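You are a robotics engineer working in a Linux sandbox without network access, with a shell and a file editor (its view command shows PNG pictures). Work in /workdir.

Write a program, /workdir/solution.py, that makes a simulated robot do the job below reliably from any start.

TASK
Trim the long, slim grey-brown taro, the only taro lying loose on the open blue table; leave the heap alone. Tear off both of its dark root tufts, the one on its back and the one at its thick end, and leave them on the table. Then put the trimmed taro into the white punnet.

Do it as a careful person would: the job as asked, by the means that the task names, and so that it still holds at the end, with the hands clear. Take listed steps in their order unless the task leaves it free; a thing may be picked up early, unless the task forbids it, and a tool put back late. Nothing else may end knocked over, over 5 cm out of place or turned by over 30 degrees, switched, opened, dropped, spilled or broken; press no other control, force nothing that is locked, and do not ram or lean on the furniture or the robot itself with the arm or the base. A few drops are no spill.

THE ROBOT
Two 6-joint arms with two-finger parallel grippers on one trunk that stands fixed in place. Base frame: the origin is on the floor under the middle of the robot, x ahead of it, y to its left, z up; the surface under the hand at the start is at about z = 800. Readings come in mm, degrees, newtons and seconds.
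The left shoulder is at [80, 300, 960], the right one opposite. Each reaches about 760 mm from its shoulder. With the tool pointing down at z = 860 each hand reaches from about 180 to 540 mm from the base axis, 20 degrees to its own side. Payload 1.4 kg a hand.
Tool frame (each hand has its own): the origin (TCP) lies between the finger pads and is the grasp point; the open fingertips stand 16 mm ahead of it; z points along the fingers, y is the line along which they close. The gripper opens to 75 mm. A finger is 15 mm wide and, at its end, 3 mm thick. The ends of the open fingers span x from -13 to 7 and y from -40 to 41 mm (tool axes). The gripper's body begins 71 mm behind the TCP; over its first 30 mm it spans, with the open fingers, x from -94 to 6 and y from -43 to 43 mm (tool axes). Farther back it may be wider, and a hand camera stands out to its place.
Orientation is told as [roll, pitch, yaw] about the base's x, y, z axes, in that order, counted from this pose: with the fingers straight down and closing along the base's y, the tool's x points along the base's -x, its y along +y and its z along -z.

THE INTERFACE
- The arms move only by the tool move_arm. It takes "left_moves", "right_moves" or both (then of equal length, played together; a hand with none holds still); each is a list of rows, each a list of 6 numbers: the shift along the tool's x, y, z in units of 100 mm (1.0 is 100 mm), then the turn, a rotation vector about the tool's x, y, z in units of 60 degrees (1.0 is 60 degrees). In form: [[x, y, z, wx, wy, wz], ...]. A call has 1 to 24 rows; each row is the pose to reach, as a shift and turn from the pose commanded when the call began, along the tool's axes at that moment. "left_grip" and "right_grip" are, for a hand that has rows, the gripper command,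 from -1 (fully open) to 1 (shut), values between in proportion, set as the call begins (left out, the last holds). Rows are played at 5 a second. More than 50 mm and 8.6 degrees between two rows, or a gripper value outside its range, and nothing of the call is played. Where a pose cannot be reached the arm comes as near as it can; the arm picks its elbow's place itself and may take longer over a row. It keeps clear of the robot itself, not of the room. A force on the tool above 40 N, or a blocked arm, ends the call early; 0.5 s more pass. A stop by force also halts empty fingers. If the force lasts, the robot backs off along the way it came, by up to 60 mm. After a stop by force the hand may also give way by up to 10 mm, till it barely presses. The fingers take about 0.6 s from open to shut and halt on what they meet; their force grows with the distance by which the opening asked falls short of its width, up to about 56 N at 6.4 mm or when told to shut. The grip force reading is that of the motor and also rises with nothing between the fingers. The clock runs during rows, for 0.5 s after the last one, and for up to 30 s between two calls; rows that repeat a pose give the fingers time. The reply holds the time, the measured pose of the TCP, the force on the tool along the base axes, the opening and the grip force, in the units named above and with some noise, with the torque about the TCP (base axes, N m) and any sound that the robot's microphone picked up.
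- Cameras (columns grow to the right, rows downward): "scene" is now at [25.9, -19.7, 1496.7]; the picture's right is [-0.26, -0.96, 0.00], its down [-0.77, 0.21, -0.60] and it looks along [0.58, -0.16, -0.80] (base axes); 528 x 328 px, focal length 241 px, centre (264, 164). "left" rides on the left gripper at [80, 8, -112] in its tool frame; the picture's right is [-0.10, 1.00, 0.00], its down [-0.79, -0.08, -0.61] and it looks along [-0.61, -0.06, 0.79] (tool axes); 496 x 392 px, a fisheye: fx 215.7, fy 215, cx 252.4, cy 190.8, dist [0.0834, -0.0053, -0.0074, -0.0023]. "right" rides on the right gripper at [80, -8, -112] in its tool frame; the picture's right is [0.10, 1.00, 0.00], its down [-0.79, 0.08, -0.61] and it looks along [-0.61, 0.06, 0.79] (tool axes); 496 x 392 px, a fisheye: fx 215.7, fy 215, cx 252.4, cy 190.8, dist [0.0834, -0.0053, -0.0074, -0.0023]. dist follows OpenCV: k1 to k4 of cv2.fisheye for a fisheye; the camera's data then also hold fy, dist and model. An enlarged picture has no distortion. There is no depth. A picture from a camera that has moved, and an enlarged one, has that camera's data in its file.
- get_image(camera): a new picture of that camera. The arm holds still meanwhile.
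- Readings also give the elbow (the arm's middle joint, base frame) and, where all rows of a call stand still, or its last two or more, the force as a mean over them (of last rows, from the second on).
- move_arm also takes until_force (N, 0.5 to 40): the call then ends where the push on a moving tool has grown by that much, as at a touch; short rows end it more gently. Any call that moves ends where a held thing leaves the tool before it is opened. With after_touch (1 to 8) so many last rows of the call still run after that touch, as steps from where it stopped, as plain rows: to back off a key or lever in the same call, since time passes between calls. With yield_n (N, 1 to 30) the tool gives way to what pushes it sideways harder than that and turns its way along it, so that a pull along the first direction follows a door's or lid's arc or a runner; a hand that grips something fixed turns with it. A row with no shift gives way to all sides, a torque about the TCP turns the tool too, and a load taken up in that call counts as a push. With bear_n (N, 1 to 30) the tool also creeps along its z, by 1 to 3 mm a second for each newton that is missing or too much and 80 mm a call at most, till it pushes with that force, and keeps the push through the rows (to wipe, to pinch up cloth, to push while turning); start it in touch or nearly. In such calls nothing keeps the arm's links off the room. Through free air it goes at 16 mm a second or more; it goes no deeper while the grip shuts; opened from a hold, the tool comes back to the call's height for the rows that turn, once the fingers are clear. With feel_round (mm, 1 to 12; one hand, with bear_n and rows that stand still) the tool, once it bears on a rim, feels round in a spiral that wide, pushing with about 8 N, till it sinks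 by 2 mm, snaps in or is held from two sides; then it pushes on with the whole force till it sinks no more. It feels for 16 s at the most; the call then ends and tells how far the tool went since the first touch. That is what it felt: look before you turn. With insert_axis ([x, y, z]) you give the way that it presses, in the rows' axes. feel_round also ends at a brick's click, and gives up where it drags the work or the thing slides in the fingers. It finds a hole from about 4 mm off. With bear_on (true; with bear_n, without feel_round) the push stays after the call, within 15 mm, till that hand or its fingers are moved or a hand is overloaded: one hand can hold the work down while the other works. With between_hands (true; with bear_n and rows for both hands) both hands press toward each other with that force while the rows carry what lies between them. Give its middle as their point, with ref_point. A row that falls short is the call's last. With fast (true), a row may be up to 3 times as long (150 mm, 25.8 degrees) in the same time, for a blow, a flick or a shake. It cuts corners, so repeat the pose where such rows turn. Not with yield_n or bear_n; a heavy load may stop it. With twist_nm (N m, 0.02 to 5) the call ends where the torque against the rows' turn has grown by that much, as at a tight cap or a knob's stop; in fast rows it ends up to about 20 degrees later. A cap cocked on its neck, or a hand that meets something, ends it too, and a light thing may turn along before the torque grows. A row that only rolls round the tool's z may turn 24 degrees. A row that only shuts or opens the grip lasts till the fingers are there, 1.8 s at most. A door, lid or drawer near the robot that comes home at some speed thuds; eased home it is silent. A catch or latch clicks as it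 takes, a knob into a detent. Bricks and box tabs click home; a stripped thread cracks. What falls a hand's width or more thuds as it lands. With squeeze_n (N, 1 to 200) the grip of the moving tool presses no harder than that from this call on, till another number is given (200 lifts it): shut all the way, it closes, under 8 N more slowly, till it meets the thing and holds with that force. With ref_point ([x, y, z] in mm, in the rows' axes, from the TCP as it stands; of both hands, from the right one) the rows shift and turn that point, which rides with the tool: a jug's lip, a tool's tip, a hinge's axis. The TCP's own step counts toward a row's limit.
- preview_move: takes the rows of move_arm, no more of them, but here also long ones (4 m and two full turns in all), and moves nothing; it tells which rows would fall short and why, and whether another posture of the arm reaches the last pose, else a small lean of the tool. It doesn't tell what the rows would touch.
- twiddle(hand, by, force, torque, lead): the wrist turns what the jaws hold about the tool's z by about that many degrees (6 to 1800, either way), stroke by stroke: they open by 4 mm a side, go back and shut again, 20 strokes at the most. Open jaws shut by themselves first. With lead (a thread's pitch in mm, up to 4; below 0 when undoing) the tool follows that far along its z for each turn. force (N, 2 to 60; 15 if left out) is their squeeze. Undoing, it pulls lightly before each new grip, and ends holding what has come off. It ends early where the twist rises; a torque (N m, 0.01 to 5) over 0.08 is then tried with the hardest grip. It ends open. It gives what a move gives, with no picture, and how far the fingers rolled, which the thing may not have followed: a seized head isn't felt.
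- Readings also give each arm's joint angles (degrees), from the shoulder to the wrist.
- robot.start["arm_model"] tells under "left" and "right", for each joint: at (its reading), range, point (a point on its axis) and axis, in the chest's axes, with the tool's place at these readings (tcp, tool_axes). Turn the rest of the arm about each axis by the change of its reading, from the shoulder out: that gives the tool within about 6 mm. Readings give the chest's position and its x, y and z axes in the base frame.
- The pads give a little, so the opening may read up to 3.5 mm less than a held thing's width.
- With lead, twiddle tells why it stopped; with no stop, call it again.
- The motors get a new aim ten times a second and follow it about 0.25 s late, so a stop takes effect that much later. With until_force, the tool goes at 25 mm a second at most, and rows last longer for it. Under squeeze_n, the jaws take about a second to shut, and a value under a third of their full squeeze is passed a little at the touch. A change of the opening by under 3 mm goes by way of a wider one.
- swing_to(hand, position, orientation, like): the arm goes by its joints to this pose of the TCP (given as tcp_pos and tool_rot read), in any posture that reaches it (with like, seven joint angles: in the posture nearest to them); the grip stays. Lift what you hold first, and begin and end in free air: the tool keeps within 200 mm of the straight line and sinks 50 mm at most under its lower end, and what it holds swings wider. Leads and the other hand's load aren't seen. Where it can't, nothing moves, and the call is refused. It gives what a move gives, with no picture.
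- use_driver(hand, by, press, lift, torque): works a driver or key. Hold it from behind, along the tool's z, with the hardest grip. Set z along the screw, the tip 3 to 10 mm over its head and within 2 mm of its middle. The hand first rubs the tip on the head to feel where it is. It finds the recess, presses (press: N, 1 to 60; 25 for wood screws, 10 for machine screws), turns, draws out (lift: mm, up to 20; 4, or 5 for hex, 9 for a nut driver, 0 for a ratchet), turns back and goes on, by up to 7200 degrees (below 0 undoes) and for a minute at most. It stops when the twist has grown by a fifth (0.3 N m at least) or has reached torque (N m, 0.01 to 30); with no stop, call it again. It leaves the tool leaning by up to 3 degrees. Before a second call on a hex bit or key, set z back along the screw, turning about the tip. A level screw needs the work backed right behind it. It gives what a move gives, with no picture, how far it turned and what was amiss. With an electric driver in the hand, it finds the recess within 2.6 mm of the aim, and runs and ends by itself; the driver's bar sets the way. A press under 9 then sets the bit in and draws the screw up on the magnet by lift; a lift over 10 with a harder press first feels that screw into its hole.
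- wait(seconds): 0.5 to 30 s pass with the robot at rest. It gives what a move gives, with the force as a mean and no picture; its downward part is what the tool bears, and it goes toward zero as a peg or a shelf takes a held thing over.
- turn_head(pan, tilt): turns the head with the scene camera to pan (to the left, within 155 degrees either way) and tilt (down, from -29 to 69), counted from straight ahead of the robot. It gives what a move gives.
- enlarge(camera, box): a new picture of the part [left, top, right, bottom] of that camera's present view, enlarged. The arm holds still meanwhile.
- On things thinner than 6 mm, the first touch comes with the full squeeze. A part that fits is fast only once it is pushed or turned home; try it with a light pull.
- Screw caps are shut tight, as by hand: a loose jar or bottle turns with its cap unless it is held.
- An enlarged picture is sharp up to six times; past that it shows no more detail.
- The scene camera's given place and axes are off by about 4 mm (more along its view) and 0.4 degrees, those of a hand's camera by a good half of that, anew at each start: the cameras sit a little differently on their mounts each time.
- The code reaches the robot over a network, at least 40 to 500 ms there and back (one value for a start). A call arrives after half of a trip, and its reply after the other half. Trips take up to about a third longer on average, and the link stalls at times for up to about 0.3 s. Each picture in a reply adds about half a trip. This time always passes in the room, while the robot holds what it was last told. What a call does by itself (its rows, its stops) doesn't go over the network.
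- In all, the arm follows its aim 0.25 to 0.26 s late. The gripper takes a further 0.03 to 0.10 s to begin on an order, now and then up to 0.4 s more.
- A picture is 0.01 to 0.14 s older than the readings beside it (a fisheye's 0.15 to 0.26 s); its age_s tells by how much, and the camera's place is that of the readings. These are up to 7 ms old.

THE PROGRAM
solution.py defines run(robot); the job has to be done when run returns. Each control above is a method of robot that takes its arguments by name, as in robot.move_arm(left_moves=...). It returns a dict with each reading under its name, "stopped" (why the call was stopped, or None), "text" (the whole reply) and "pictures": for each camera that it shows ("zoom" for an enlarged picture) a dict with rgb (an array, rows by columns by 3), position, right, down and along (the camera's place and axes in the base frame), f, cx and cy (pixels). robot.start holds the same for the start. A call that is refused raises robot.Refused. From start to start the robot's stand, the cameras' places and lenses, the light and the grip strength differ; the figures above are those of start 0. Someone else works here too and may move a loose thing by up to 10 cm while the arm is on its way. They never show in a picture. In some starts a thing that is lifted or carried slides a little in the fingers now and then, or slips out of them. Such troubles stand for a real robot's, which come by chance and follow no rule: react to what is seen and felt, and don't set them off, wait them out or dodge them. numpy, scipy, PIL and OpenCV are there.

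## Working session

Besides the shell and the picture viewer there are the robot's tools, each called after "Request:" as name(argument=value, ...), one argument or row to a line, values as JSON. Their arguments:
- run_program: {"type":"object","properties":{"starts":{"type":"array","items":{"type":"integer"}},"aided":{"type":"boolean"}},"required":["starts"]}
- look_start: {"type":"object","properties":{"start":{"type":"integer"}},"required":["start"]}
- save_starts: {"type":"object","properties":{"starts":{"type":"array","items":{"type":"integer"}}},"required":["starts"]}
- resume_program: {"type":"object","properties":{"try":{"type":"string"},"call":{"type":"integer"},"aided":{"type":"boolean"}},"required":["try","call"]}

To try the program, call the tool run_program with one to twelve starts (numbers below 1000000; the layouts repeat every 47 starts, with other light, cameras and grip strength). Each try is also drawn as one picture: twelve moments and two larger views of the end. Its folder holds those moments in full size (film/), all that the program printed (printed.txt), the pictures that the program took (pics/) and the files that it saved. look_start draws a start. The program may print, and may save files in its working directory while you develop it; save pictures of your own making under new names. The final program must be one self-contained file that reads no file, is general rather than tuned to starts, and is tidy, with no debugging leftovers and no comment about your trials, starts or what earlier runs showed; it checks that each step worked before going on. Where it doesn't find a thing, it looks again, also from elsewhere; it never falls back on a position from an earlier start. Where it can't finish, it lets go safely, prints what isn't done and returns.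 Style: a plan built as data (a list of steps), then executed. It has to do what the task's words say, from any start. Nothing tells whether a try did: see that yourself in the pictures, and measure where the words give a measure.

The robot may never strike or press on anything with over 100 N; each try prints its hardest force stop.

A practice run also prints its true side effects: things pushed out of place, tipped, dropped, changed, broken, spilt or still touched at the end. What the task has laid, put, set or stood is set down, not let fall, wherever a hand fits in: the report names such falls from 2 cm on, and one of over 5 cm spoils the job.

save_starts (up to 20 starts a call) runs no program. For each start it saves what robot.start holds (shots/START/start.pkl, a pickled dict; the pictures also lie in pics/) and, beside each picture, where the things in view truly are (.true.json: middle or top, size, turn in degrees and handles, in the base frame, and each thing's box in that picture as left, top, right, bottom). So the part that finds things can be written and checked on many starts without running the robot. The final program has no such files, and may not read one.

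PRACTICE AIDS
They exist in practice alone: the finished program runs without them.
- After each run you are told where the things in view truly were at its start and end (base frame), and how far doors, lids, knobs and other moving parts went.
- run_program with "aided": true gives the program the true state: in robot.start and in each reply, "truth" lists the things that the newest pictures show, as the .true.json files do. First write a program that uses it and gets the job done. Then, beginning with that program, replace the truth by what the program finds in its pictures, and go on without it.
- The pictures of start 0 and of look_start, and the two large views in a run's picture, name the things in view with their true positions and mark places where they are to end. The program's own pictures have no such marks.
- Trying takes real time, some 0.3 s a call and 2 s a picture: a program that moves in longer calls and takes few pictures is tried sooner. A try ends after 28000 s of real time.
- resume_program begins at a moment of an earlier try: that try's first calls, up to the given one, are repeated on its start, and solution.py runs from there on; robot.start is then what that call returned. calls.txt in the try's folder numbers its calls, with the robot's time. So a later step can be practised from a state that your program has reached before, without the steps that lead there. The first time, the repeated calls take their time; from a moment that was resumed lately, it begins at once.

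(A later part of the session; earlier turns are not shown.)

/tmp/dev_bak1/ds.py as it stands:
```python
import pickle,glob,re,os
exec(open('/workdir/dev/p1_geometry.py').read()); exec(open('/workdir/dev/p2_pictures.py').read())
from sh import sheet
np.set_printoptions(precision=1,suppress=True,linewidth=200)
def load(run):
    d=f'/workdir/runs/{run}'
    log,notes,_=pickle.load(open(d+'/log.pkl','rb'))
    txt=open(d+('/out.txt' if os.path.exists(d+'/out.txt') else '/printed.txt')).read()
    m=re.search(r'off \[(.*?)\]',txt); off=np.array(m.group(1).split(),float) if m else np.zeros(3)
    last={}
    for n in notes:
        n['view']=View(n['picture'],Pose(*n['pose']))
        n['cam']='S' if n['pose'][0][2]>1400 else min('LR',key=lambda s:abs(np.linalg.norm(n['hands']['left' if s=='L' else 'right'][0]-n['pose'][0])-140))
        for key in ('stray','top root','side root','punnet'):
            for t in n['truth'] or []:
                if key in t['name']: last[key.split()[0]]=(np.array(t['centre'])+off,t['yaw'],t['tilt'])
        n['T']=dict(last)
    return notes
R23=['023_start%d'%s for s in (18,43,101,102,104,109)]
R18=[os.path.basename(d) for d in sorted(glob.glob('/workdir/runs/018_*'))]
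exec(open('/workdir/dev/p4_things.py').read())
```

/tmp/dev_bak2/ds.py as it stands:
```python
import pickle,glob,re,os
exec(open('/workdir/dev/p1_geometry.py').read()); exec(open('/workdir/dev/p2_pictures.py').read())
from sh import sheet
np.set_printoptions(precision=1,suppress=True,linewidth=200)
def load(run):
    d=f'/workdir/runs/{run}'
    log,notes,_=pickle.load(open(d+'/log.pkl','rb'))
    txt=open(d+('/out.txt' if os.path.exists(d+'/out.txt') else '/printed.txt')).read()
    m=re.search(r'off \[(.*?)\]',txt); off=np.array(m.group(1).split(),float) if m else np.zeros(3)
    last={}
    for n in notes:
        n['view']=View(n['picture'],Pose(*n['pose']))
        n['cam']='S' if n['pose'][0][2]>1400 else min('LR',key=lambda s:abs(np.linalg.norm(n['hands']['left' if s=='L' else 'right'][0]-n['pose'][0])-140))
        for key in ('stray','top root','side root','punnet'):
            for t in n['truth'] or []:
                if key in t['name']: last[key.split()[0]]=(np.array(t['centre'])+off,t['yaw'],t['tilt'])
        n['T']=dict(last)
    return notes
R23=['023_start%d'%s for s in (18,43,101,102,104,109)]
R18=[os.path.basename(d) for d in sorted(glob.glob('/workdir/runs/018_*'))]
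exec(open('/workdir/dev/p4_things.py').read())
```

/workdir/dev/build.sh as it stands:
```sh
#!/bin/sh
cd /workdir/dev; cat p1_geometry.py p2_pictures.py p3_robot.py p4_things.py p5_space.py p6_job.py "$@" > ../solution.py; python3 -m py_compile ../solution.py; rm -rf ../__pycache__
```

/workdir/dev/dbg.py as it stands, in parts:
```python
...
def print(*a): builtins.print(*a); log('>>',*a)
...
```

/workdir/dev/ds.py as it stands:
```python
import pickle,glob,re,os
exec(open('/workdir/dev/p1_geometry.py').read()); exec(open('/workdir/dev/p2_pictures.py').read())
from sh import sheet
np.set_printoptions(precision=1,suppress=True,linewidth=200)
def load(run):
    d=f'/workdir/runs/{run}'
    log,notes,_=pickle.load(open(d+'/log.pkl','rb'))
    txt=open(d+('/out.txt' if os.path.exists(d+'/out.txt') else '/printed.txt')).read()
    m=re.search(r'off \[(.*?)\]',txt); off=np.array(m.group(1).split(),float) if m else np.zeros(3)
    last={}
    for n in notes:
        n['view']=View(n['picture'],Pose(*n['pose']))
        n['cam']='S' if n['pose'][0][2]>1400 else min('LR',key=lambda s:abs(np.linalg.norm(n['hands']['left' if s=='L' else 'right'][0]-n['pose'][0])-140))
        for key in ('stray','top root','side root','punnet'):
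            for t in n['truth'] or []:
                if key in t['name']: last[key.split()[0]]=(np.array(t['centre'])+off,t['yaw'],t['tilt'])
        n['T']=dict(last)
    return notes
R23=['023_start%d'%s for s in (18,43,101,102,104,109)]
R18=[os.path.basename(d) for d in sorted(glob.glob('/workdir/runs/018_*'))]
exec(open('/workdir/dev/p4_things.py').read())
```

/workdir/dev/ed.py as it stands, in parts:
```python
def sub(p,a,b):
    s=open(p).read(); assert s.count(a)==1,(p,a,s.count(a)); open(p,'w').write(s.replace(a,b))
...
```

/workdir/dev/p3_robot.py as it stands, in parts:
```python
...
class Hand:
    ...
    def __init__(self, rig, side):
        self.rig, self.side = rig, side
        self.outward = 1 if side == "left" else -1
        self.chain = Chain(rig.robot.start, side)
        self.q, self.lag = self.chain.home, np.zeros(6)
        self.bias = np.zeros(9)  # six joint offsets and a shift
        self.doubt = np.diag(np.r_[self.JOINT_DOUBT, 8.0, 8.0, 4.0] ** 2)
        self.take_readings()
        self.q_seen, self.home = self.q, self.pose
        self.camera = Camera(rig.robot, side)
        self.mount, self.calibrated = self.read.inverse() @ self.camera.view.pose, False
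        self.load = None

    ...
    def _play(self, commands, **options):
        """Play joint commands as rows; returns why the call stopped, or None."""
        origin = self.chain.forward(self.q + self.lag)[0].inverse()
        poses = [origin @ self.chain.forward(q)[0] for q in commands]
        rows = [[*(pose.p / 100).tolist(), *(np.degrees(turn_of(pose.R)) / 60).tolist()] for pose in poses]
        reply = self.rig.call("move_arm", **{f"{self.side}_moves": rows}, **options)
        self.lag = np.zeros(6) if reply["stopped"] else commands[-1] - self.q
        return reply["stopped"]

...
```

```bash
cd /workdir/dev && cat p4_things.py p5_space.py; cat dbg.py x_trouble.py x_c1.py st.sh o.sh ed.py
```

```text
# ------------------------------------------------------------------ the things

def blobs(mask, smallest):
    """The connected parts of mask that have at least smallest pixels."""
    count, labels, stats, _ = cv2.connectedComponentsWithStats(mask.astype(np.uint8))
    return [labels == i for i in range(1, count) if stats[i, cv2.CC_STAT_AREA] >= smallest]


def morph(mask, operation, radius):
    return cv2.morphologyEx(mask.astype(np.uint8), operation, disc(radius)) > 0


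def pixels_of(mask):
    return np.argwhere(mask)[:, ::-1].astype(np.float32)


def find_lumps(view, bluest, smallest, largest, bare_around):
    """Places of the dark things on the open table whose outline covers so many square millimetres."""
    blueness, brightness = view.tones(0.9)
    places = []
    for part in blobs((blueness < bluest) & (brightness < 115), 8):
        place = view.on_level(pixels_of(part).mean(0), TABLE_Z + 12)
        scale = view.scale(place)
        if smallest < part.sum() / scale ** 2 < largest and np.linalg.norm(place[:2]) < 850:
            around = morph(part, cv2.MORPH_DILATE, 20 * scale) & ~morph(part, cv2.MORPH_DILATE, 6 * scale)
            dark = np.percentile(brightness[part], 35) < 0.6 * np.percentile(brightness[around], 75)
            if dark and (blueness[around] > 0.1).mean() > bare_around:
                places.append(place)
    return places


class Patch(View):
    """The surroundings of a point at a fixed scale, with maps of what is brown and of root fibres."""

    SCALE, RADIUS, FIBROUS = 2.5, 60, 0.3

    def __init__(self, view, point):
        sight = point - view.pose.p
        right = unit(np.cross(view.pose.R[:, 1], sight))
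        half = int(self.SCALE * self.RADIUS)
        super().__init__({"rgb": np.zeros((2 * half, 2 * half, 3)), "f": self.SCALE * np.linalg.norm(sight),
                          "cx": half, "cy": half, "right": right, "down": np.cross(unit(sight), right),
                          "along": unit(sight), "position": view.pose.p})
        source = view.project(self.pose.p + 100 * self.rays(self.pixels()))
        self.rgb = sample(blur(view.rgb, max(0.3, 0.4 * view.scale(point) / self.SCALE)), source)
        shown = morph(sample(np.ones(view.rgb.shape[:2]), source) > 0.99, cv2.MORPH_ERODE, 5)
        self.brown = morph(self.tones()[0] < -0.25, cv2.MORPH_OPEN, 1)
        shade = blur(np.log(self.rgb[..., :2].mean(2) + 6), 0.5)
        lines = cv2.morphologyEx(shade, cv2.MORPH_CLOSE, disc(3)) - cv2.morphologyEx(shade, cv2.MORPH_OPEN, disc(3))
        self.fibres = blur(np.minimum(lines, 0.8) * shown * morph(self.brown, cv2.MORPH_DILATE, 3), 5)

    @classmethod
    def take(cls, camera, point):
        return cls(camera.closeup(point, cls.RADIUS), point)

    def fibres_at(self, points):
        u, v = np.clip(np.round(self.project(points)), 0, self.size - 1).astype(int).T
        return self.fibres[v, u]

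    def middle(self, radius):
        return np.linalg.norm(self.pixels() - self.centre, axis=-1) < radius * self.SCALE

    def has_fibres(self):
        """Whether a tuft lies at the middle."""
        return self.fibres[self.middle(12)].max() > 0.2

    def shows_table(self, radius):
        """Whether the blue table shows within radius of the middle."""
        return (self.tones()[0][self.middle(radius)] > 0.2).mean() > 0.2

    def skin_outline(self):
        """The outline, without tufts, of the tuber nearest to the middle, or None."""
        fibrous = self.fibres > self.FIBROUS
        filled = morph(self.brown | fibrous, cv2.MORPH_CLOSE, 2)
        parts = blobs(morph(filled, cv2.MORPH_OPEN, 4.5 * self.SCALE), 500 * self.SCALE ** 2)
        if not parts:
            return None
        solid = min(parts, key=lambda part: np.linalg.norm(pixels_of(part).mean(0) - self.centre))
        skin = blobs(morph(solid & ~fibrous, cv2.MORPH_OPEN, 6), 40 * self.SCALE ** 2)
        return cv2.convexHull(pixels_of(np.any(skin, 0)))[:, 0] if skin else None

    def clump_ray(self, point):
        """The line of sight to the middle of the fibres round point."""
        pixels = self.pixels()
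        near = np.linalg.norm(pixels - self.project(point), axis=-1) < 18 * self.SCALE
        weights = near * np.clip(self.fibres - 0.7 * self.FIBROUS, 0, 0.1) + 1e-12
        return self.rays(np.tensordot(weights, pixels) / weights.sum())


def triangulate(patches, point):
    """The middle of the clump of fibres near point."""
    for _ in range(4):
        across = [np.eye(3) - np.outer(ray, ray) for ray in (patch.clump_ray(point) for patch in patches)]
        point = point + np.linalg.solve(sum(across) + 0.001 * np.eye(3),
                                        sum(a @ (patch.pose.p - point) for a, patch in zip(across, patches)))
    return point


class Taro:
    """The tuber's body, lying level. Its frame has x towards the thick end and z up."""

    def __init__(self, frame, length, radius):
        self.frame, self.length, self.radius = frame, length, radius
        self.centre, self.axis = frame.p, frame.R[:, 0]
        self.heading = azimuth_of(self.axis)
        self.halves = np.array([length / 2, radius, radius])

    @classmethod
    def measure(cls, patch, height=None, heading=None):
        """The tuber in patch, or None. It lies on the table unless height is given; heading tells its ends apart."""
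        outline = patch.skin_outline()
        if outline is None:
            return None
        radius = 20.0
        for _ in range(4):
            flat = patch.on_level(outline, height or TABLE_Z + radius)
            m = cv2.moments((flat - flat[0])[:, :2].astype(np.float32))
            centre = flat[0] + np.array([m["m10"], m["m01"], 0]) / m["m00"]
            sight = centre - patch.pose.p
            stretch = sight[:2] / sight[2] * radius / 2  # a slanting view draws the outline out along it
            spread = np.array([[m["mu20"], m["mu11"]], [m["mu11"], m["mu02"]]]) / m["m00"]
            variances, axes = np.linalg.eigh(spread - np.outer(stretch, stretch))
            across, along = 2 * np.sqrt(np.clip(variances, 1, 1e3))
            radius = (radius + across) / 2
        x, y = axis = axes[:, 1]
        if heading is None:
            taper = m["mu30"] * x ** 3 + 3 * m["mu21"] * x * x * y + 3 * m["mu12"] * x * y * y + m["mu03"] * y ** 3
            flip = taper > 0
        else:
            flip = abs(wrapped(azimuth_of(axis) - heading)) > 90
        plausible = 12 < radius < 27 and 1.1 * radius < along < 45
        return cls(level_pose(centre, azimuth_of(axis) + 180 * flip), 2 * along, radius) if plausible else None

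    def moved(self, motion):
        return Taro(motion @ self.frame, self.length, self.radius)

    def surface(self, beyond=0.0):
        return self.frame.outer(BALL * (self.halves + beyond))

    def hides(self, points, eye):
        """Whether the body lies between points and eye."""
        start, end = self.frame.inner(points) / self.halves, self.frame.inner(eye) / self.halves
        way = unit(end - start)
        nearest = start + way * np.maximum(0, -(start * way).sum(-1, keepdims=True))
        return np.linalg.norm(nearest, axis=-1) < 0.8

    def find_tufts(self, patches):
        """The root tufts on or right beside the body that all patches show."""
        local = block(-self.halves - 14, self.halves + 14, 2)
        off_skin = np.linalg.norm(local, axis=1) * (1 - 1 / (np.linalg.norm(local / self.halves, axis=1) + 1e-6))
        points = self.frame.outer(local[(2 < off_skin) & (off_skin < 13)])
        points = points[points[:, 2] > TABLE_Z + 4]
        votes = np.min([patch.fibres_at(points) * ~self.hides(points, patch.pose.p) for patch in patches], 0)
        tufts = []
        while votes.max() > Patch.FIBROUS:
            seed = points[votes.argmax()]
            place = triangulate(patches, seed)
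            votes[(np.linalg.norm(points - place, axis=1) < 24) | (np.linalg.norm(points - seed, axis=1) < 12)] = 0
            local = self.frame.inner(place)
            if all(np.linalg.norm(local - tuft.local) > 15 for tuft in tufts):
                normal = unit(local / self.halves)
                tufts.append(Tuft("end" if normal[0] > 0.5 else "back", local, normal))
        return tufts


Tuft = namedtuple("Tuft", "kind local normal")  # its middle and the way it stands out, in the taro's frame


class Punnet:
    """The white punnet. Its frame is on the table under its middle."""

    HEIGHT, FLOOR = 55.0, 4.0

    def __init__(self, frame, halves):
        self.frame, self.halves = frame, halves
        self.centre = frame.p
        self.walls = np.vstack([self.rim(0), self.rim(8), self.rim(6, 0.7), self.rim(8, 0.4), self.rim(10, 0.1)])

    @classmethod
    def candidates(cls, view):
        """The white rectangles of about a punnet's size in view."""
        white = (blur(view.rgb, 0.6).min(2) > 165) & (view.tones(0.6)[0] < 0.2)
        found = []
        for part in blobs(white, 100):
            flat = view.on_level(cv2.convexHull(pixels_of(part))[:, 0], TABLE_Z + cls.HEIGHT)[:, :2].astype(np.float32)
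            centre, size, heading = cv2.minAreaRect(flat)
            if 100 < min(size) and max(size) < 240 and cv2.contourArea(flat) > 0.9 * size[0] * size[1]:
                found.append(cls(level_pose([*centre, TABLE_Z], heading), np.array(size) / 2))
        return found

    def rim(self, inset, level=1.0):
        x, y = self.halves - inset
        z = level * self.HEIGHT
        return self.frame.outer(wire([(x, y, z), (-x, y, z), (-x, -y, z), (x, -y, z)], 6))

    def is_hollow(self, view):
        """Whether a shaded wall shows within the far half of the rim."""
        away = (self.centre - view.pose.p) * (1, 1, 0)
        rim, wall = (np.median(sample(view.tones()[1], view.project(ring[(ring - self.centre) @ away > 0])[None]))
                     for ring in (self.rim(4), self.rim(20)))
        return wall < 0.92 * rim

    def traced(self, view):
        """The punnet where view shows it, also if it has been moved and is partly hidden; None if it is gone."""
        blueness, brightness = view.tones()
        table, white = (blueness > 0.2) & (brightness > 90), (blueness < 0.2) & (brightness > 165)
        rings = [self.frame.inner(ring[::3]) for ring in (self.rim(5), self.rim(20, 0), self.rim(-5))]

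        def fit(frame, shifts):
            rim, foot, around = (view.project(frame.outer(ring) + shifts[:, None]) for ring in rings)
            scores = (sample(white, rim).mean(1) + sample(table, around).mean(1)
                      - 3 * sample(table, rim).mean(1) - 3 * sample(table, foot).mean(1))
            return scores.max(), frame.shifted(shifts[scores.argmax()])

        unmoved, frame = fit(self.frame, np.zeros((1, 3)))
        for reach, step, angles in ((120, 6, range(-56, 57, 7)), (8, 2, range(-6, 7, 2))):
            shifts = block((-reach, -reach, 0), (reach, reach, 0), step)[::2]
            score, frame = max((fit(frame @ level_pose(np.zeros(3), angle), shifts) for angle in angles),
                               key=lambda found: found[0])
        if score < unmoved + 0.15 or np.abs(self.frame.twist_to(frame) * (1, 1, 1, 0, 0, 60)).max() < 8:
            return self
        return Punnet(frame, self.halves) if score > 0.5 else None

    def contents(self, view):
        """The places of the brown things in it, with the areas of their outlines, the largest first."""
        blueness, brightness = view.tones()
        inside = np.abs(self.frame.inner(view.on_level(view.pixels(), TABLE_Z + self.HEIGHT)))[..., :2] < self.halves
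        scale = view.scale(self.centre)
        parts = blobs(inside.all(-1) & (blueness < -0.25) & (brightness < 140), 100 * scale ** 2)
        return [(view.on_level(pixels_of(part).mean(0), TABLE_Z + 22), part.sum() / scale ** 2)
                for part in sorted(parts, key=np.sum, reverse=True)]


# ------------------------------------------------------------------ grasps and ways

Load = namedtuple("Load", "points rest")  # its shape in the tool frame, and a tool pose that sets it on the table
Pinch = namedtuple("Pinch", "pose pull")

PINCH_OPENING, NIP_OPENING = 40.0, 17.5  # round a tuft, and a little less than its width
GENTLE_SQUEEZE = 11.0
TUFT_RADIUS = 15.0


def run_up(pose):
    """Where a hand halts and looks before it closes in on pose."""
    return pose.backed(62).raised(15)


def holding_grasps(taro):
    """From the thin end with the camera above the taro, which leaves its back and thick end free."""
    for swerve in (0, -6, 6, -12, 12):
        yield taro.frame @ Pose((-9.5, 0, 3.3), tool_axes(swerve - 1.5, 56, 180))


def carrying_grasps(taro, slopes, rolls=(0,), swerves=(0, -12, 12, -24, 24)):
    """Across the middle, from either end."""
    for slope, swerve in ranked(slopes, swerves):
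        for end, roll in itertools.product((180, 0), rolls):
            yield (taro.frame @ Pose((0, 0, 0.5), tool_axes(end + swerve, slope, roll))).backed(4)


def pinches(taro, tuft):
    """Ways to get the pads round the root of a tuft and to pull it off, the best first."""
    if tuft.kind == "back":
        lean = np.degrees(np.arctan2(-tuft.normal[1], tuft.normal[2]))
        frame = taro.frame @ Pose(tuft.local, turn([np.radians(lean), 0, 0]))
        for slope, swerve, upright, depth in ranked((27, 36, 48), (0, -8, 8, -18, 18), (0, 14, 28), (7, 9)):
            axes = turn([-np.radians(np.clip(lean, -upright, upright)), 0, 0]) @ tool_axes(180 + swerve, slope)
            yield Pinch((frame @ Pose((2.6, 0, 1.6), axes)).backed(depth), frame.R @ unit(np.array([0.15, 0, 1])))
    else:
        frame = taro.frame @ level_pose(tuft.local, azimuth_of(tuft.normal) - 5)
        for slope, swerve in ranked((40, 33, 50, 62), (0, -6, 6, -12, 12, -20, 20)):
            pose = frame @ Pose((4, 0, 0), tool_axes(180 + swerve, slope)) @ Pose((7, 0, -8), np.eye(3))
            yield Pinch(pose, unit(-pose.R[:, 2] * (1, 1, 0.3)))


class Workspace:
    """What lies on the table, and moves that keep clear of it."""

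    CELL = 5.0

    def __init__(self, rig):
        self.rig = rig
        self.taro = self.punnet = self.distances = None
        self.loose_tufts = []

    def chart(self, view):
        """Note how far each place is from the table's edge and from things other than the taro."""
        xy = TableMap.CORNER + self.CELL * np.dstack(np.meshgrid(np.arange(140), np.arange(220)))
        pixels = view.project(np.dstack([xy, np.full(xy.shape[:2], TABLE_Z)]))
        bare = sample(view.tones()[0], pixels) > 0.15
        if self.taro:
            bare |= np.linalg.norm(xy - self.taro.centre[:2], axis=-1) < self.taro.length
        bare = morph(morph(bare, cv2.MORPH_OPEN, 1), cv2.MORPH_CLOSE, 3)
        self.distances = self.CELL * cv2.distanceTransform(bare.astype(np.uint8), cv2.DIST_L2, 5)

    def room(self, place):
        """The radius of bare table round place."""
        charted = sample(self.distances, (place[None, None, :2] - TableMap.CORNER) / self.CELL).item()
        to_punnet = np.linalg.norm((self.punnet.walls - place)[:, :2], axis=1).min()
        return min(charted, to_punnet, *(np.linalg.norm((place - tuft)[:2]) - TUFT_RADIUS for tuft in self.loose_tufts))

    def gauge(self, hand, opening=None, other_pose=None, spare=0.0, also=()):
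        """A function that tells by how much hand at a pose is clear of the table, the things and the other hand."""
        other, shape = self.rig.other(hand), hand.shape(opening)
        obstacles = [(cKDTree((other_pose or other.pose).outer(other.shape())), 2.0)]
        if self.punnet:
            obstacles.append((cKDTree(self.punnet.walls), 10.0 + spare))
        if self.loose_tufts:
            obstacles.append((cKDTree(self.loose_tufts), TUFT_RADIUS + 4 + spare))
        obstacles += [(cKDTree(points), 0.0) for points in also]

        def clearance(pose):
            points = pose.outer(shape)
            gaps = [tree.query(points, distance_upper_bound=60)[0].min() - margin for tree, margin in obstacles]
            return min(points[:, 2].min() - TABLE_Z, *gaps)
        return clearance

    @staticmethod
    def can_approach(hand, pose, clearance, margin):
        """Whether hand can reach pose along its fingers without touching anything."""
        return (all(clearance(stop) > 0 for stop in (pose, pose.backed(25), pose.backed(50), run_up(pose)))
                and hand.posture_for(pose, margin) is not None and hand.posture_for(run_up(pose), margin / 2) is not None)

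    def approachable(self, hand, grasps, margin):
        """Those of the grasps that the open hand can make."""
        clearance = self.gauge(hand, Hand.FULL_OPENING)
        return (pose for pose in grasps if self.can_approach(hand, pose, clearance, margin))

    def travel(self, hand, goal, step=25.0):
        """Go to goal by the lowest way that is clear."""
        lying = self.taro and not any(h.load for h in self.rig.hands if h is hand)
        clearance = self.gauge(hand, also=[self.taro.surface(14)] if lying else [])
        start = hand.pose
        needed = min(10, clearance(start), clearance(goal)) - 3
        for lift, way in itertools.product((None, 0, 30, 70, 120), (hand.line, hand.sweep)):
            top = max(start.p[2], goal.p[2]) + (lift or 0)
            stops = [] if lift is None else [pose.raised(top - pose.p[2]) for pose in (start, goal)]
            path = [hand.q]
            for stop in stops + [goal]:
                leg = way(path[-1], stop, step)
                if leg is None or min(clearance(hand.pose_at(q)) for q in leg) < needed:
                    break
                path += leg
            else:
                return hand.follow(path[1:])
        raise Trouble(f"the {hand.side} hand has no clear way to {np.round(goal.p)}")




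# ---- development harness
import pickle, time, traceback, builtins
np.set_printoptions(precision=1,suppress=True,linewidth=220)
_out=open('out.txt','w')
def log(*a): builtins.print(*a,file=_out,flush=True)
def print(*a): builtins.print(*a); log('>>',*a)
class Spy:
    def __init__(s,robot):
        s._r=robot; s.start=robot.start; s.Refused=robot.Refused; s.log=[('start',{},robot.start)]; s.notes=[]; s.T={}; s.job=None; s.tag=''
    def __getattr__(s,name):
        f=getattr(s._r,name)
        def g(**kw):
            r=f(**kw); s.log.append((name,kw,{a:b for a,b in r.items() if a!='pictures'}))
            for t in r.get('truth') or []:
                for k in ('stray','top root','side root','punnet'):
                    if k in t['name']: s.T[k.split()[0]]=(*map(int,t['centre']),int(t['yaw']),t['tilt'])
            if r.get('heard') or r.get('stopped'): log(f'   [{len(s.log)-1}]',r.get('heard') or '',r.get('stopped') or '')
            return r
        return g
SPY=None
def _wrap(cls,name,after=None,before=None):
    f=getattr(cls,name)
    def g(self,*a,**k):
        if before: before(self,*a,**k)
        r=f(self,*a,**k)
        if after: after(self,r,*a,**k)
        return r
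    setattr(cls,name,g)
def _n(): return f'   [{len(SPY.log)-1}]'
def _keep(cam,view,*a):
    J=SPY.job
    SPY.notes.append(dict(args=a,tag=SPY.tag+' '+cam.name[0],call=len(SPY.log)-1,picture={**view.picture,'rgb':np.clip(view.rgb,0,255).astype(np.uint8)},pose=(view.pose.p,view.pose.R),punnet=J and J.space.punnet and (J.space.punnet.frame.p,J.space.punnet.frame.R,J.space.punnet.halves),hands={h.side:(h.pose.p,h.pose.R,h.opening) for h in J.rig.hands} if J else None,truth=SPY.log[-1][2].get('truth')))
def _ang(R): return np.array([azimuth_of(R[:,2]),np.degrees(np.arcsin(-R[2,2]))])
_wrap(Camera,'closeup',_keep)
_wrap(Job,'__init__',lambda s,r,*a: setattr(SPY,'job',s))
_wrap(Hand,'look',lambda s,r: r or log(_n(),s.side,'LOOK FAILED',s.pose.p))
_wrap(Hand,'calibrate',lambda s,r: log(_n(),s.side,'calib',s.calibrated,s.mount.p))
_wrap(Hand,'grip',lambda s,r,o: log(_n(),s.side,'grip',round(o),'->',s.opening,s.pose.p,_ang(s.pose.R)))
_wrap(Hand,'tug',lambda s,r,t,**k: log(_n(),'tug',s.opening,s.pose.p,s.reading('contact_force')))
_wrap(Job,'examine',lambda s,r: log(_n(),'taro',s.taro.centre,round(s.taro.heading),'L',s.left.pose.p,_ang(s.left.pose.R),s.left.opening,[(t.kind,t.local) for t in s.tufts]))
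_wrap(Job,'carry',before=lambda s,h,g,*a,**k: log(_n(),'carry',h.side,g.p,_ang(g.R)))
_wrap(Job,'note_loose_tufts',lambda s,r,c: log(_n(),'loose',np.round(s.space.loose_tufts).tolist()))
_wrap(Job,'choose_pinch',lambda s,r,t,*a,**k: len(a)>1 or log(_n(),'pinch',r and (r.pose.p,_ang(r.pose.R),[np.allclose(p.pose.p,r.pose.p) and np.allclose(p.pose.R,r.pose.R) for p in pinches(s.taro,t)].index(True))))
_wrap(Job,'watch_punnet',lambda s,r: r or log(_n(),'PUNNET MOVED',s.space.punnet.centre,round(azimuth_of(s.space.punnet.frame.R[:,0]))))
_wrap(Hand,'shut',lambda s,r,*a: log(_n(),s.side,'shut',a,'->',r,s.reading('gripper_force'),s.pose.p,_ang(s.pose.R)))
MOVES=[]
_wrap(Hand,'_play',lambda s,r,c,**k: MOVES[-1].update(q1=s.q,stopped=r),lambda s,c,**k: MOVES.append(dict(side=s.side,call=len(SPY.log),q0=s.q,lag0=s.lag,cmd=np.array(c),load=s.load is not None,grip=bool(k),bias=s.bias)))
_wrap(Job,'choose_placing',lambda s,r: log(_n(),'placing',r.p,_ang(r.R),s.space.punnet.centre))
def _step(st):
    def act(job,*a):
        SPY.tag=st.name[:14]; t=time.process_time(); log(f'== {st.name} [{len(SPY.log)-1}]',SPY.T or '')
        st.action(job,*a)
        if time.process_time()-t>8: log('   cpu',round(time.process_time()-t))
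    return st._replace(action=act)
PLAN=[_step(s) for s in PLAN]
_run=run
def run(robot):
    global SPY
    SPY=Spy(robot)
    try: _run(SPY)
    except Exception: log(traceback.format_exc()); builtins.print(traceback.format_exc()[-400:])
    finally: log('END',SPY.T); pickle.dump((SPY.log,SPY.notes,MOVES),open('log.pkl','wb'))

# ---- made-up troubles, by layout and light (development only)
def _once(cls,name,when,act,after=False):
    f=getattr(cls,name); done=[]
    def g(self,*a,**k):
        go=lambda: (not done and when(self,*a,**k)) and (done.append(1),log('!!',name),act(self,*a,**k))
        if not after: go()
        r=f(self,*a,**k)
        if after: go()
        return r
    setattr(cls,name,g)
def _fool_taro(shift,ang=0):
    def act(job,*a,**k):
        t=job.taro; job.space.taro=Taro(level_pose(t.centre+(*shift,0),t.heading+ang),t.length,t.radius)
    return act
def _fool_punnet(shift,ang=0):
    def act(job,*a,**k):
        p=job.space.punnet; job.space.punnet=Punnet(p.frame.shifted((*shift,0))@level_pose((0,0,0),ang),p.halves)
    return act
def _drop(hand):
    hand.grip(70); hand.move(hand.pose.backed(0).raised(0)) if hand.pose.p[2]>870 else hand.move(hand.pose.backed(50),12); hand.shut()
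def _put(job,x,y,heading):
    """Really move the taro, then forget everything about it."""
    goal=level_pose((x,y,job.taro.centre[2]),heading); motion=goal@job.taro.frame.inverse()
    grasps=list(carrying_grasps(job.taro,(55,45,70,38,32),(0,180),(0,-10,10,20,-20,30,-30)))
    for hand in job.rig.hands:
        for g in job.space.approachable(hand,grasps,3):
            if any(True for _ in job.space.approachable(hand,[motion@g],1)):
                at=job.taro.centre; job.take(hand,lambda t,m:g.shifted(t.centre-at)); job.carry(hand,motion@g); job.withdraw(); job.space.taro=None
                raise Trouble('(put)')
    log('CANNOT PUT')
T=lambda *a,**k: True
_run2=run
def run(robot):
    t=next(t for t in robot.start['truth'] if 'stray' in t['name'])['centre']
    key=[(557,126),(507,76),(507,126),(457,76),(507,176),(457,126)].index((round(t[0]),round(t[1])))
    log('CASE',key); CASES[key](); _run2(robot)
def put(x,y,h): _once(Job,'fetch',T,lambda job,*a:_put(job,x,y,h))
def drop_left(): _once(Workspace,'travel',lambda s,h,*a:h.side=='left' and h.load,lambda s,h,*a:_drop(h))
def drop_right(n):
    c=[0]
    def when(h):
        c[0]+=bool(h.side=='right' and h.load and h.opening>28); return c[0]==n
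    _once(Hand,'look',when,_drop)
def drop_tuft(): _once(Job,'lay_aside',T,lambda j:(j.right.grip(45),j.right.shut()))
CASES=[lambda:put(635,150,-85),
 lambda:(_once(Job,'take',T,_fool_taro((60,60))),_once(Job,'pack',T,_fool_punnet((-40,50),15))),
 lambda:(drop_left(),drop_right(1)),
 lambda:put(470,-10,-60),
 lambda:put(470,270,-120),
 lambda:(put(400,100,90),drop_tuft(),drop_right(2))]
#!/bin/sh
# st.sh RUN: one line a start
for d in /workdir/runs/$1; do echo -n "$(basename $d) "; awk '/== tear off the /{f=1;printf " ||";next} /^==/{f=0} f' $d/out.txt | grep -E "shut|pop|tug|grip 45|stopped" | sed -e "s/array(//g; s/['(),]//g; s/\[ */[/g; s/  */ /g" | awk '/shut/{printf " G%s", $6} /pop/{printf " pop"} /tug/{printf " t%s@%d",$3,$6} /grip 45/{printf " laid"} /stopped/{printf " STOP"}'; grep -E "placing" $d/out.txt | sed -e "s/  */ /g" | cut -d']' -f3 | tr -d '\n'; grep -cE "stopped|thud" $d/out.txt | sed 's/^/ stops /'; grep -E ">> (Could|Not)|Trace" $d/out.txt; done
#!/bin/sh
# o.sh RUN [pattern]: compact log
for d in /workdir/runs/$1; do echo "#### $(basename $d)"; sed -e "s/'punnet': ([^)]*), //; s/array(//g; s/np.float64//g; s/['(),]//g; s/  */ /g" $d/out.txt | grep -E "${2:-.}" | cut -c1-${3:-170}; done
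def sub(p,a,b):
    s=open(p).read(); assert s.count(a)==1,(p,a,s.count(a)); open(p,'w').write(s.replace(a,b))
def between(p,a,b,new):
    s=open(p).read(); i=s.index(a); j=s.index(b,i) if b else len(s); open(p,'w').write(s[:i]+new+s[j:])
```

```bash
cd /workdir && ls runs | tail -14; cat dev/mv.py; d=$(ls -d runs/052_*223*); python3 - <<EOF
import pickle,numpy as np
np.set_printoptions(precision=1,suppress=True,linewidth=200)
log,notes,moves=pickle.load(open("$d/log.pkl","rb"))
for i,(n,kw,r) in enumerate(log):
    if n=='move_arm' and 'out of reach' in r['text']:
        print(i,{k:(len(v) if isinstance(v,list) else v) for k,v in kw.items()}); print(r['text'][:600]); print()
EOF
dev/o.sh '052_*223*' . 150 | head -70
```

```text
050_start210
051_start211
052_start212
052_start213
052_start214
052_start215
052_start216
052_start217
052_start218
052_start219
052_start220
052_start221
052_start222
052_start223
import sys
from ds import *
log,notes,M=pickle.load(open(f'/workdir/runs/{sys.argv[1]}/log.pkl','rb'))
ch={s:Chain(log[0][2],s) for s in('left','right')}
for m in M:
    if int(sys.argv[2])<=m['call']<=int(sys.argv[3]):
        r=log[m['call']][2]; s=m['side']; f=lambda q: ch[s].forward(q+m['bias'][:6])[0].p+m['bias'][6:]
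        print(m['call'],s[0],len(m['cmd']),'cmd',f(m['cmd'][-1]),'got',f(m['q1']),'lag',np.degrees(m['cmd'][-1]-m['q1']),'F',r[s+'_contact_force'],'w',r[s+'_gripper_width'],r.get('heard') or '')
133 {'right_moves': 3, 'right_grip': -0.44533333333333336}
time_s: 199.1
left_tcp_pos: [393.4, 307.4, 891.1]
left_tool_rot: [1.0, 2.4, -0.6]
left_contact_force: [1.7, 0.4, -0.5]
left_mean force: [1.93, -0.05, -0.19]
left_ft_torque: [-0.03, 0.01, 0.04]
left_gripper_width: 69.8
left_gripper_force: 0.1
left_joint angles: [-0.6, 27.9, 0.0, 90.5, 64.0, 91.0, -1.2]
left_elbow: [203.0, 302.0, 1193.0]
right_tcp_pos: [647.7, -21.8, 834.6]
right_tool_rot: [2.7, -47.9, 15.4]
right_contact_force: [0.4, 0.0, 0.5]
right_mean force: [-0.3, -0.23, -0.42]
right_ft_torque: [0.03, -0.02, 0.0]
right_gripper_width: 54.2
right_gripper_force: 0.1
right_joint angles: [26.2, 

#### 052_start223
== survey the table [4] {stray: 507 176 817 -90 17 top: 508 174 845 -90 17 side: 519 141 823 -90 17}
 [11] loose []
 [17] left calib True [ 78.6 8.8 -111.7]
 [19] right calib True [ 79.3 -6.4 -112.6]
== hold the taro [19] {stray: 507 176 817 -90 17 top: 508 174 845 -90 17 side: 519 141 823 -90 17}
 [28] left shut -> 35.1 56.1 [506.8 177.1 820.7] [-93.2 56.1]
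 [31] taro [506. 167.4 816.9] -95 L [507.1 176.7 820.2] [-93. 56.1] 35.1 [back [-3.4 -0.7 24.8] end [25.9 12.6 4.3]]
== present the tufts [31] {stray: 504 176 817 -89 16 top: 505 174 845 -89 16 side: 516 141 822 -89 16}
 [32] carry left [443.2 118.9 820.7] [-105.9 56.1]
 [41] taro [442.8 108.9 819.1] -109 L [445.7 117.8 822.4] [-105.1 56.2] 35.1 [back [-2.7 -1. 25.5] end [25.2 12.5 4.1]]
== tear off the back tuft [41] {stray: 442 117 819 -102 16 top: 442 114 847 -102 16 side: 445 80 824 -102 16}
 [41] pinch [439.7 103.5 849.4] [69.9 27. ] 0
 [42] right grip 40 -> 40.0 [ 399.1 -301.5 885.5] [-134.7 88.7]
 [55] right grip 18 -> 21.6 [441.1 103.2 849.1] [69.5 27. ]
 [56] pop 
 [56] right shut 11.0 -> 21.2 9.2 [441. 103.3 849.2] [69.6 27. ]
 [64] right grip 45 -> 45.2 [398.4 -60.7 822.2] [60.5 50.2]
== check the back [65] {stray: 441 116 818 -102 17 top: 389 -64 807 -119 0 side: 444 79 823 -102 17}
 [68] taro [441.5 108. 818. ] -107 L [444.7 117. 821.3] [-105.7 56. ] 34.9 [end [26.3 12.8 3.6]]
 [70] loose [[400.0 -60.0 810.0]]
== present the end tuft [70] {stray: 440 116 818 -101 17 top: 389 -64 807 -119 0 side: 444 79 823 -101 17}
== tear off the end tuft [71] {stray: 440 116 818 -101 17 top: 389 -64 807 -119 0 side: 444 79 823 -101 17}
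 [71] pinch [449.5 64.9 821.4] [104.2 40. ] 0
 [72] right grip 40 -> 40.1 [391.1 -75.1 876.6] [60.6 50.3]
 [79] pop 
 [79] right grip 18 -> 19.1 [449.2 64.1 821.2] [104.3 40.1]
 [80] right shut 11.0 -> 19.3 12.0 [449.2 64.2 821.1] [104.3 40.1]
 [88] right grip 45 -> 45.2 [479.5 -60.5 823.7] [59.7 50.2]
== check the thick end [89] {stray: 440 111 820 -102 18 top: 389 -64 807 -119 0 side: 514 -40 806 105 92}
 [93] taro [440.4 108.4 816.9] -108 L [443.6 117.4 820.2] [-105.7 56. ] 34.9 []
 [94] loose [[508.0 -43.0 812.0] [387.0 -65.0 812.0]]
== let go of the taro [94] {stray: 439 116 817 -102 17 top: 389 -64 807 -119 0 side: 514 -40 806 105 92}
 [95] left grip 70 -> 69.8 [441.3 120.2 817.4] [-106.7 56.5]
== pick the taro up [99] {stray: 428 118 817 -111 35 top: 389 -64 807 -119 0 side: 514 -40 806 105 92}
 [101] right grip 75 -> 75.1 [472.5 -74.4 878. ] [59.8 50.3]
 [116] right shut -> 36.2 55.5 [427.4 108.6 821.2] [69.3 44.9]
== put the taro into the punnet [116] {stray: 427 119 817 -111 34 top: 389 -64 807 -119 0 side: 514 -40 806 105 92}
 [117] placing [643.1 -30.4 826.2] [16.9 44.9] [636.3 -32.4 800. ]
 [133] right grip 54 -> 54.2 [646. -28.3 831.1] [17.1 43.8]
>> Could not put the taro into the punnet: the right hand does not follow.
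== survey the table [134] {stray: 655 -22 821 -164 35 top: 389 -64 807 -119 0 side: 514 -40 806 105 92}
 [135] right grip 75 -> 75.1 [637.8 -34.3 887.8] [17. 42.3]
>> Could not survey the table: the right hand does not follow.
== survey the table [136] {stray: 655 -22 821 -164 35 top: 389 -64 807 -119 0 side: 514 -40 806 105 92}
>> Could not survey the table: the right hand does not follow.
== survey the table [137] {stray: 655 -22 821 -164 35 top: 389 -64 807 -119 0 side: 514 -40 806 105 92}
 [138] left grip 75 -> 74.9 [394.7 304.9 890. ] [85.1 88.3]
== check the result [141] {stray: 655 -22 821 -164 35 top: 389 -64 807 -119 0 side: 514 -40 806 105 92}
 [150] loose [[509.0 -42.0 812.0] [386.0 -64.0 812.0]]
>> The trimmed taro is in the punnet.
END {stray: 655 -22 821 -164 35 top: 389 -64 807 -119 0 side: 514 -40 806 105 92}
```

```bash
cd /workdir/dev && python3 mv.py 052_start223 126 142; python3 - <<EOF
import pickle,numpy as np
np.set_printoptions(precision=1,suppress=True,linewidth=200)
log,notes,moves=pickle.load(open("/workdir/runs/052_start223/log.pkl","rb"))
for i in range(130,139):
    n,kw,r=log[i]
    t=r['text']
    print(i,n,r.get('stopped'),r.get('right_joint angles'),r.get('right_tool_rot'),[l for l in t.split('\n') if ':' not in l[:32] or 'reach' in l])
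print(log[133][2].keys())
EOF
```

```text
126 r 2 cmd [645.1 -31.2 897.5] got [641.  -31.2 884.8] lag [-0.2 -0.8 -0.4 -0.3 -0.1  0.3] F [2.1, 1.2, -0.2] w 36.2 
127 r 3 cmd [646.3 -31.2 904.2] got [641.4 -31.3 887.1] lag [-0.1 -0.9 -1.   0.   0.2  0.2] F [-2.8, -1.4, -1.7] w 36.2 
128 r 3 cmd [647.3 -30.5 908. ] got [643.2 -30.6 895.5] lag [-0.1 -0.8 -0.5 -0.4  0.1 -0.2] F [3.7, 2.2, -1.2] w 36.2 
129 r 2 cmd [645.9 -30.7 900.4] got [642.4 -31.7 890. ] lag [-0.1 -0.4 -1.   0.1 -0.   0. ] F [5.6, 3.3, -0.2] w 36.4 
130 r 17 cmd [641.  -31.3 816.8] got [644.3 -28.6 829.9] lag [-0.1  0.9  0.5 -0.  -0.2  0.2] F [7.4, 3.9, 2.5] w 36.2 
131 r 3 cmd [639.1 -34.3 813.2] got [644.7 -28.6 829.6] lag [-0.3  1.2  0.1  1.2 -0.4 -0.1] F [2.1, -0.3, 1.5] w 36.2 
132 r 3 cmd [639.6 -34.8 813.7] got [645.5 -29.5 829.5] lag [-0.3  1.3 -0.4  1.8 -0.5 -0.2] F [-6.3, -2.4, 2.3] w 36.2 
133 r 3 cmd [639.6 -34.8 813.7] got [646.  -28.3 831.1] lag [-0.4  1.4 -0.4  2.  -0.5 -0.2] F [0.4, 0.0, 0.5] w 54.2 
134 r 8 cmd [645.1 -32.7 904.7] got [637.8 -34.2 886.6] lag [ -0.3   5.1 -15.   12.   -0.6  -0.2] F [2.4, 1.0, -1.7] w 54.2 
135 r 3 cmd [645.1 -32.7 904.7] got [637.8 -34.3 887.8] lag [ -0.3   5.1 -14.6  11.5  -0.6  -0.3] F [-0.4, -0.1, -2.9] w 75.1 
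136 r 22 cmd [ 396.3 -303.7  879.1] got [ 393.  -302.7  863.5] lag [ 0.4  2.6 -7.   7.8  1.2  0.2] F [-3.5, -0.5, 1.2] w 75.1 
137 r 9 cmd [ 395.3 -304.1  931. ] got [ 385.9 -304.5  904.8] lag [ 0.7  2.9 -9.7  9.   1.3  0.3] F [-2.6, 0.4, -3.6] w 75.1 
138 l 3 cmd [393.8 303.1 888.8] got [394.7 304.9 890. ] lag [-0.1 -0.3  0.7 -0.6 -1.  -0.5] F [1.7, -0.3, -0.3] w 74.9 
130 move_arm None [26.3, 62.9, 0.0, 52.7, 17.2, 95.5, 7.3] [2.5, -47.4, 15.4] ["right joints allow a turn about the tool's z of: [110.0, -120.0]"]
131 move_arm None [26.2, 62.9, 0.0, 52.8, 16.8, 95.4, 7.3] [2.6, -47.6, 15.5] ["right joints allow a turn about the tool's z of: [110.0, -120.0]"]
132 move_arm None [26.1, 63.0, 0.0, 52.8, 16.8, 95.3, 7.3] [2.6, -47.6, 15.4] ["right joints allow a turn about the tool's z of: [110.0, -120.0]"]
133 move_arm None [26.2, 62.9, 0.0, 52.8, 16.6, 95.4, 7.3] [2.7, -47.9, 15.4] ["right hand out of reach, approached as far as the arm can: row 1 (row 1: the arm can't take that pose from this posture; short by 0.0 mm and 3.0 degrees)", "right joints allow a turn about the tool's z of: [110.0, -120.0]"]
134 move_arm None [26.1, 55.1, 0.0, 55.8, 19.8, 95.4, 7.1] [2.9, -49.5, 15.2] ["right joints allow a turn about the tool's z of: [110.0, -120.0]"]
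135 move_arm None [26.1, 55.1, 0.0, 55.5, 20.2, 95.4, 7.1] [2.9, -49.4, 15.1] ["right joints allow a turn about the tool's z of: [110.0, -120.0]"]
136 move_arm None [-0.8, 24.5, 0.0, 101.2, 49.5, 88.1, -0.3] [1.8, -4.8, -0.5] ["right joints allow a turn about the tool's z of: [120.0, -120.0]"]
137 move_arm None [-1.1, 17.2, 0.0, 101.0, 53.6, 88.1, -0.5] [1.8, -8.2, -0.6] ["right joints allow a turn about the tool's z of: [120.0, -120.0]"]
138 move_arm None [-1.1, 17.2, 0.0, 101.0, 53.6, 88.1, -0.5] [1.8, -8.2, -0.6] ["left joints allow a turn about the tool's z of: [120.0, -120.0]"]
dict_keys(['stopped', 'text', 'time_s', 'left_tcp_pos', 'left_tool_rot', 'left_contact_force', 'left_mean force', 'left_ft_torque', 'left_gripper_width', 'left_gripper_force', 'left_joint angles', 'left_elbow', 'right_tcp_pos', 'right_tool_rot', 'right_contact_force', 'right_mean force', 'right_ft_torque', 'right_gripper_width', 'right_gripper_force', 'right_joint angles', 'right_elbow', 'right hand out of reach, approached as far as the arm can', "right joints allow a turn about the tool's z of", 'chest position', 'chest axes', 'head pan, tilt', 'truth'])
```

```bash
cd /workdir/dev && python3 - <<'EOF'
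from ed import *
sub('p3_robot.py','''        self.q, self.lag = self.chain.home, np.zeros(6)
''','''        self.q, self.lag = self.chain.home, np.zeros(6)  # the joints as read, and how far their command leads them
        self.fell_short = False
''')
sub('p3_robot.py','''        self.lag = np.zeros(6) if reply["stopped"] else commands[-1] - self.q
''','''        # After a stop, and for two calls after falling short, the command is known no better than by the readings.
        fell_short_before, self.fell_short = self.fell_short, "out of reach" in reply["text"]
        self.lag = np.zeros(6) if reply["stopped"] or self.fell_short or fell_short_before else commands[-1] - self.q
''')
EOF
./build.sh dbg.py x_trouble.py x_c1.py; grep -n "fell_short" ../solution.py; python3 - <<'EOF'
import pickle
s=pickle.load(open('/workdir/shots/0/start.pkl','rb'))
print(s['arm_model']['right']['range'])
EOF
```

```text
373:        self.fell_short = False
463:        fell_short_before, self.fell_short = self.fell_short, "out of reach" in reply["text"]
464:        self.lag = np.zeros(6) if reply["stopped"] or self.fell_short or fell_short_before else commands[-1] - self.q
[[-148.0, 173.0], [-88.0, 118.0], [0.0, 0.0], [2.0, 175.0], [-88.0, 88.0], [2.0, 178.0], [-118.0, 118.0]]
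```

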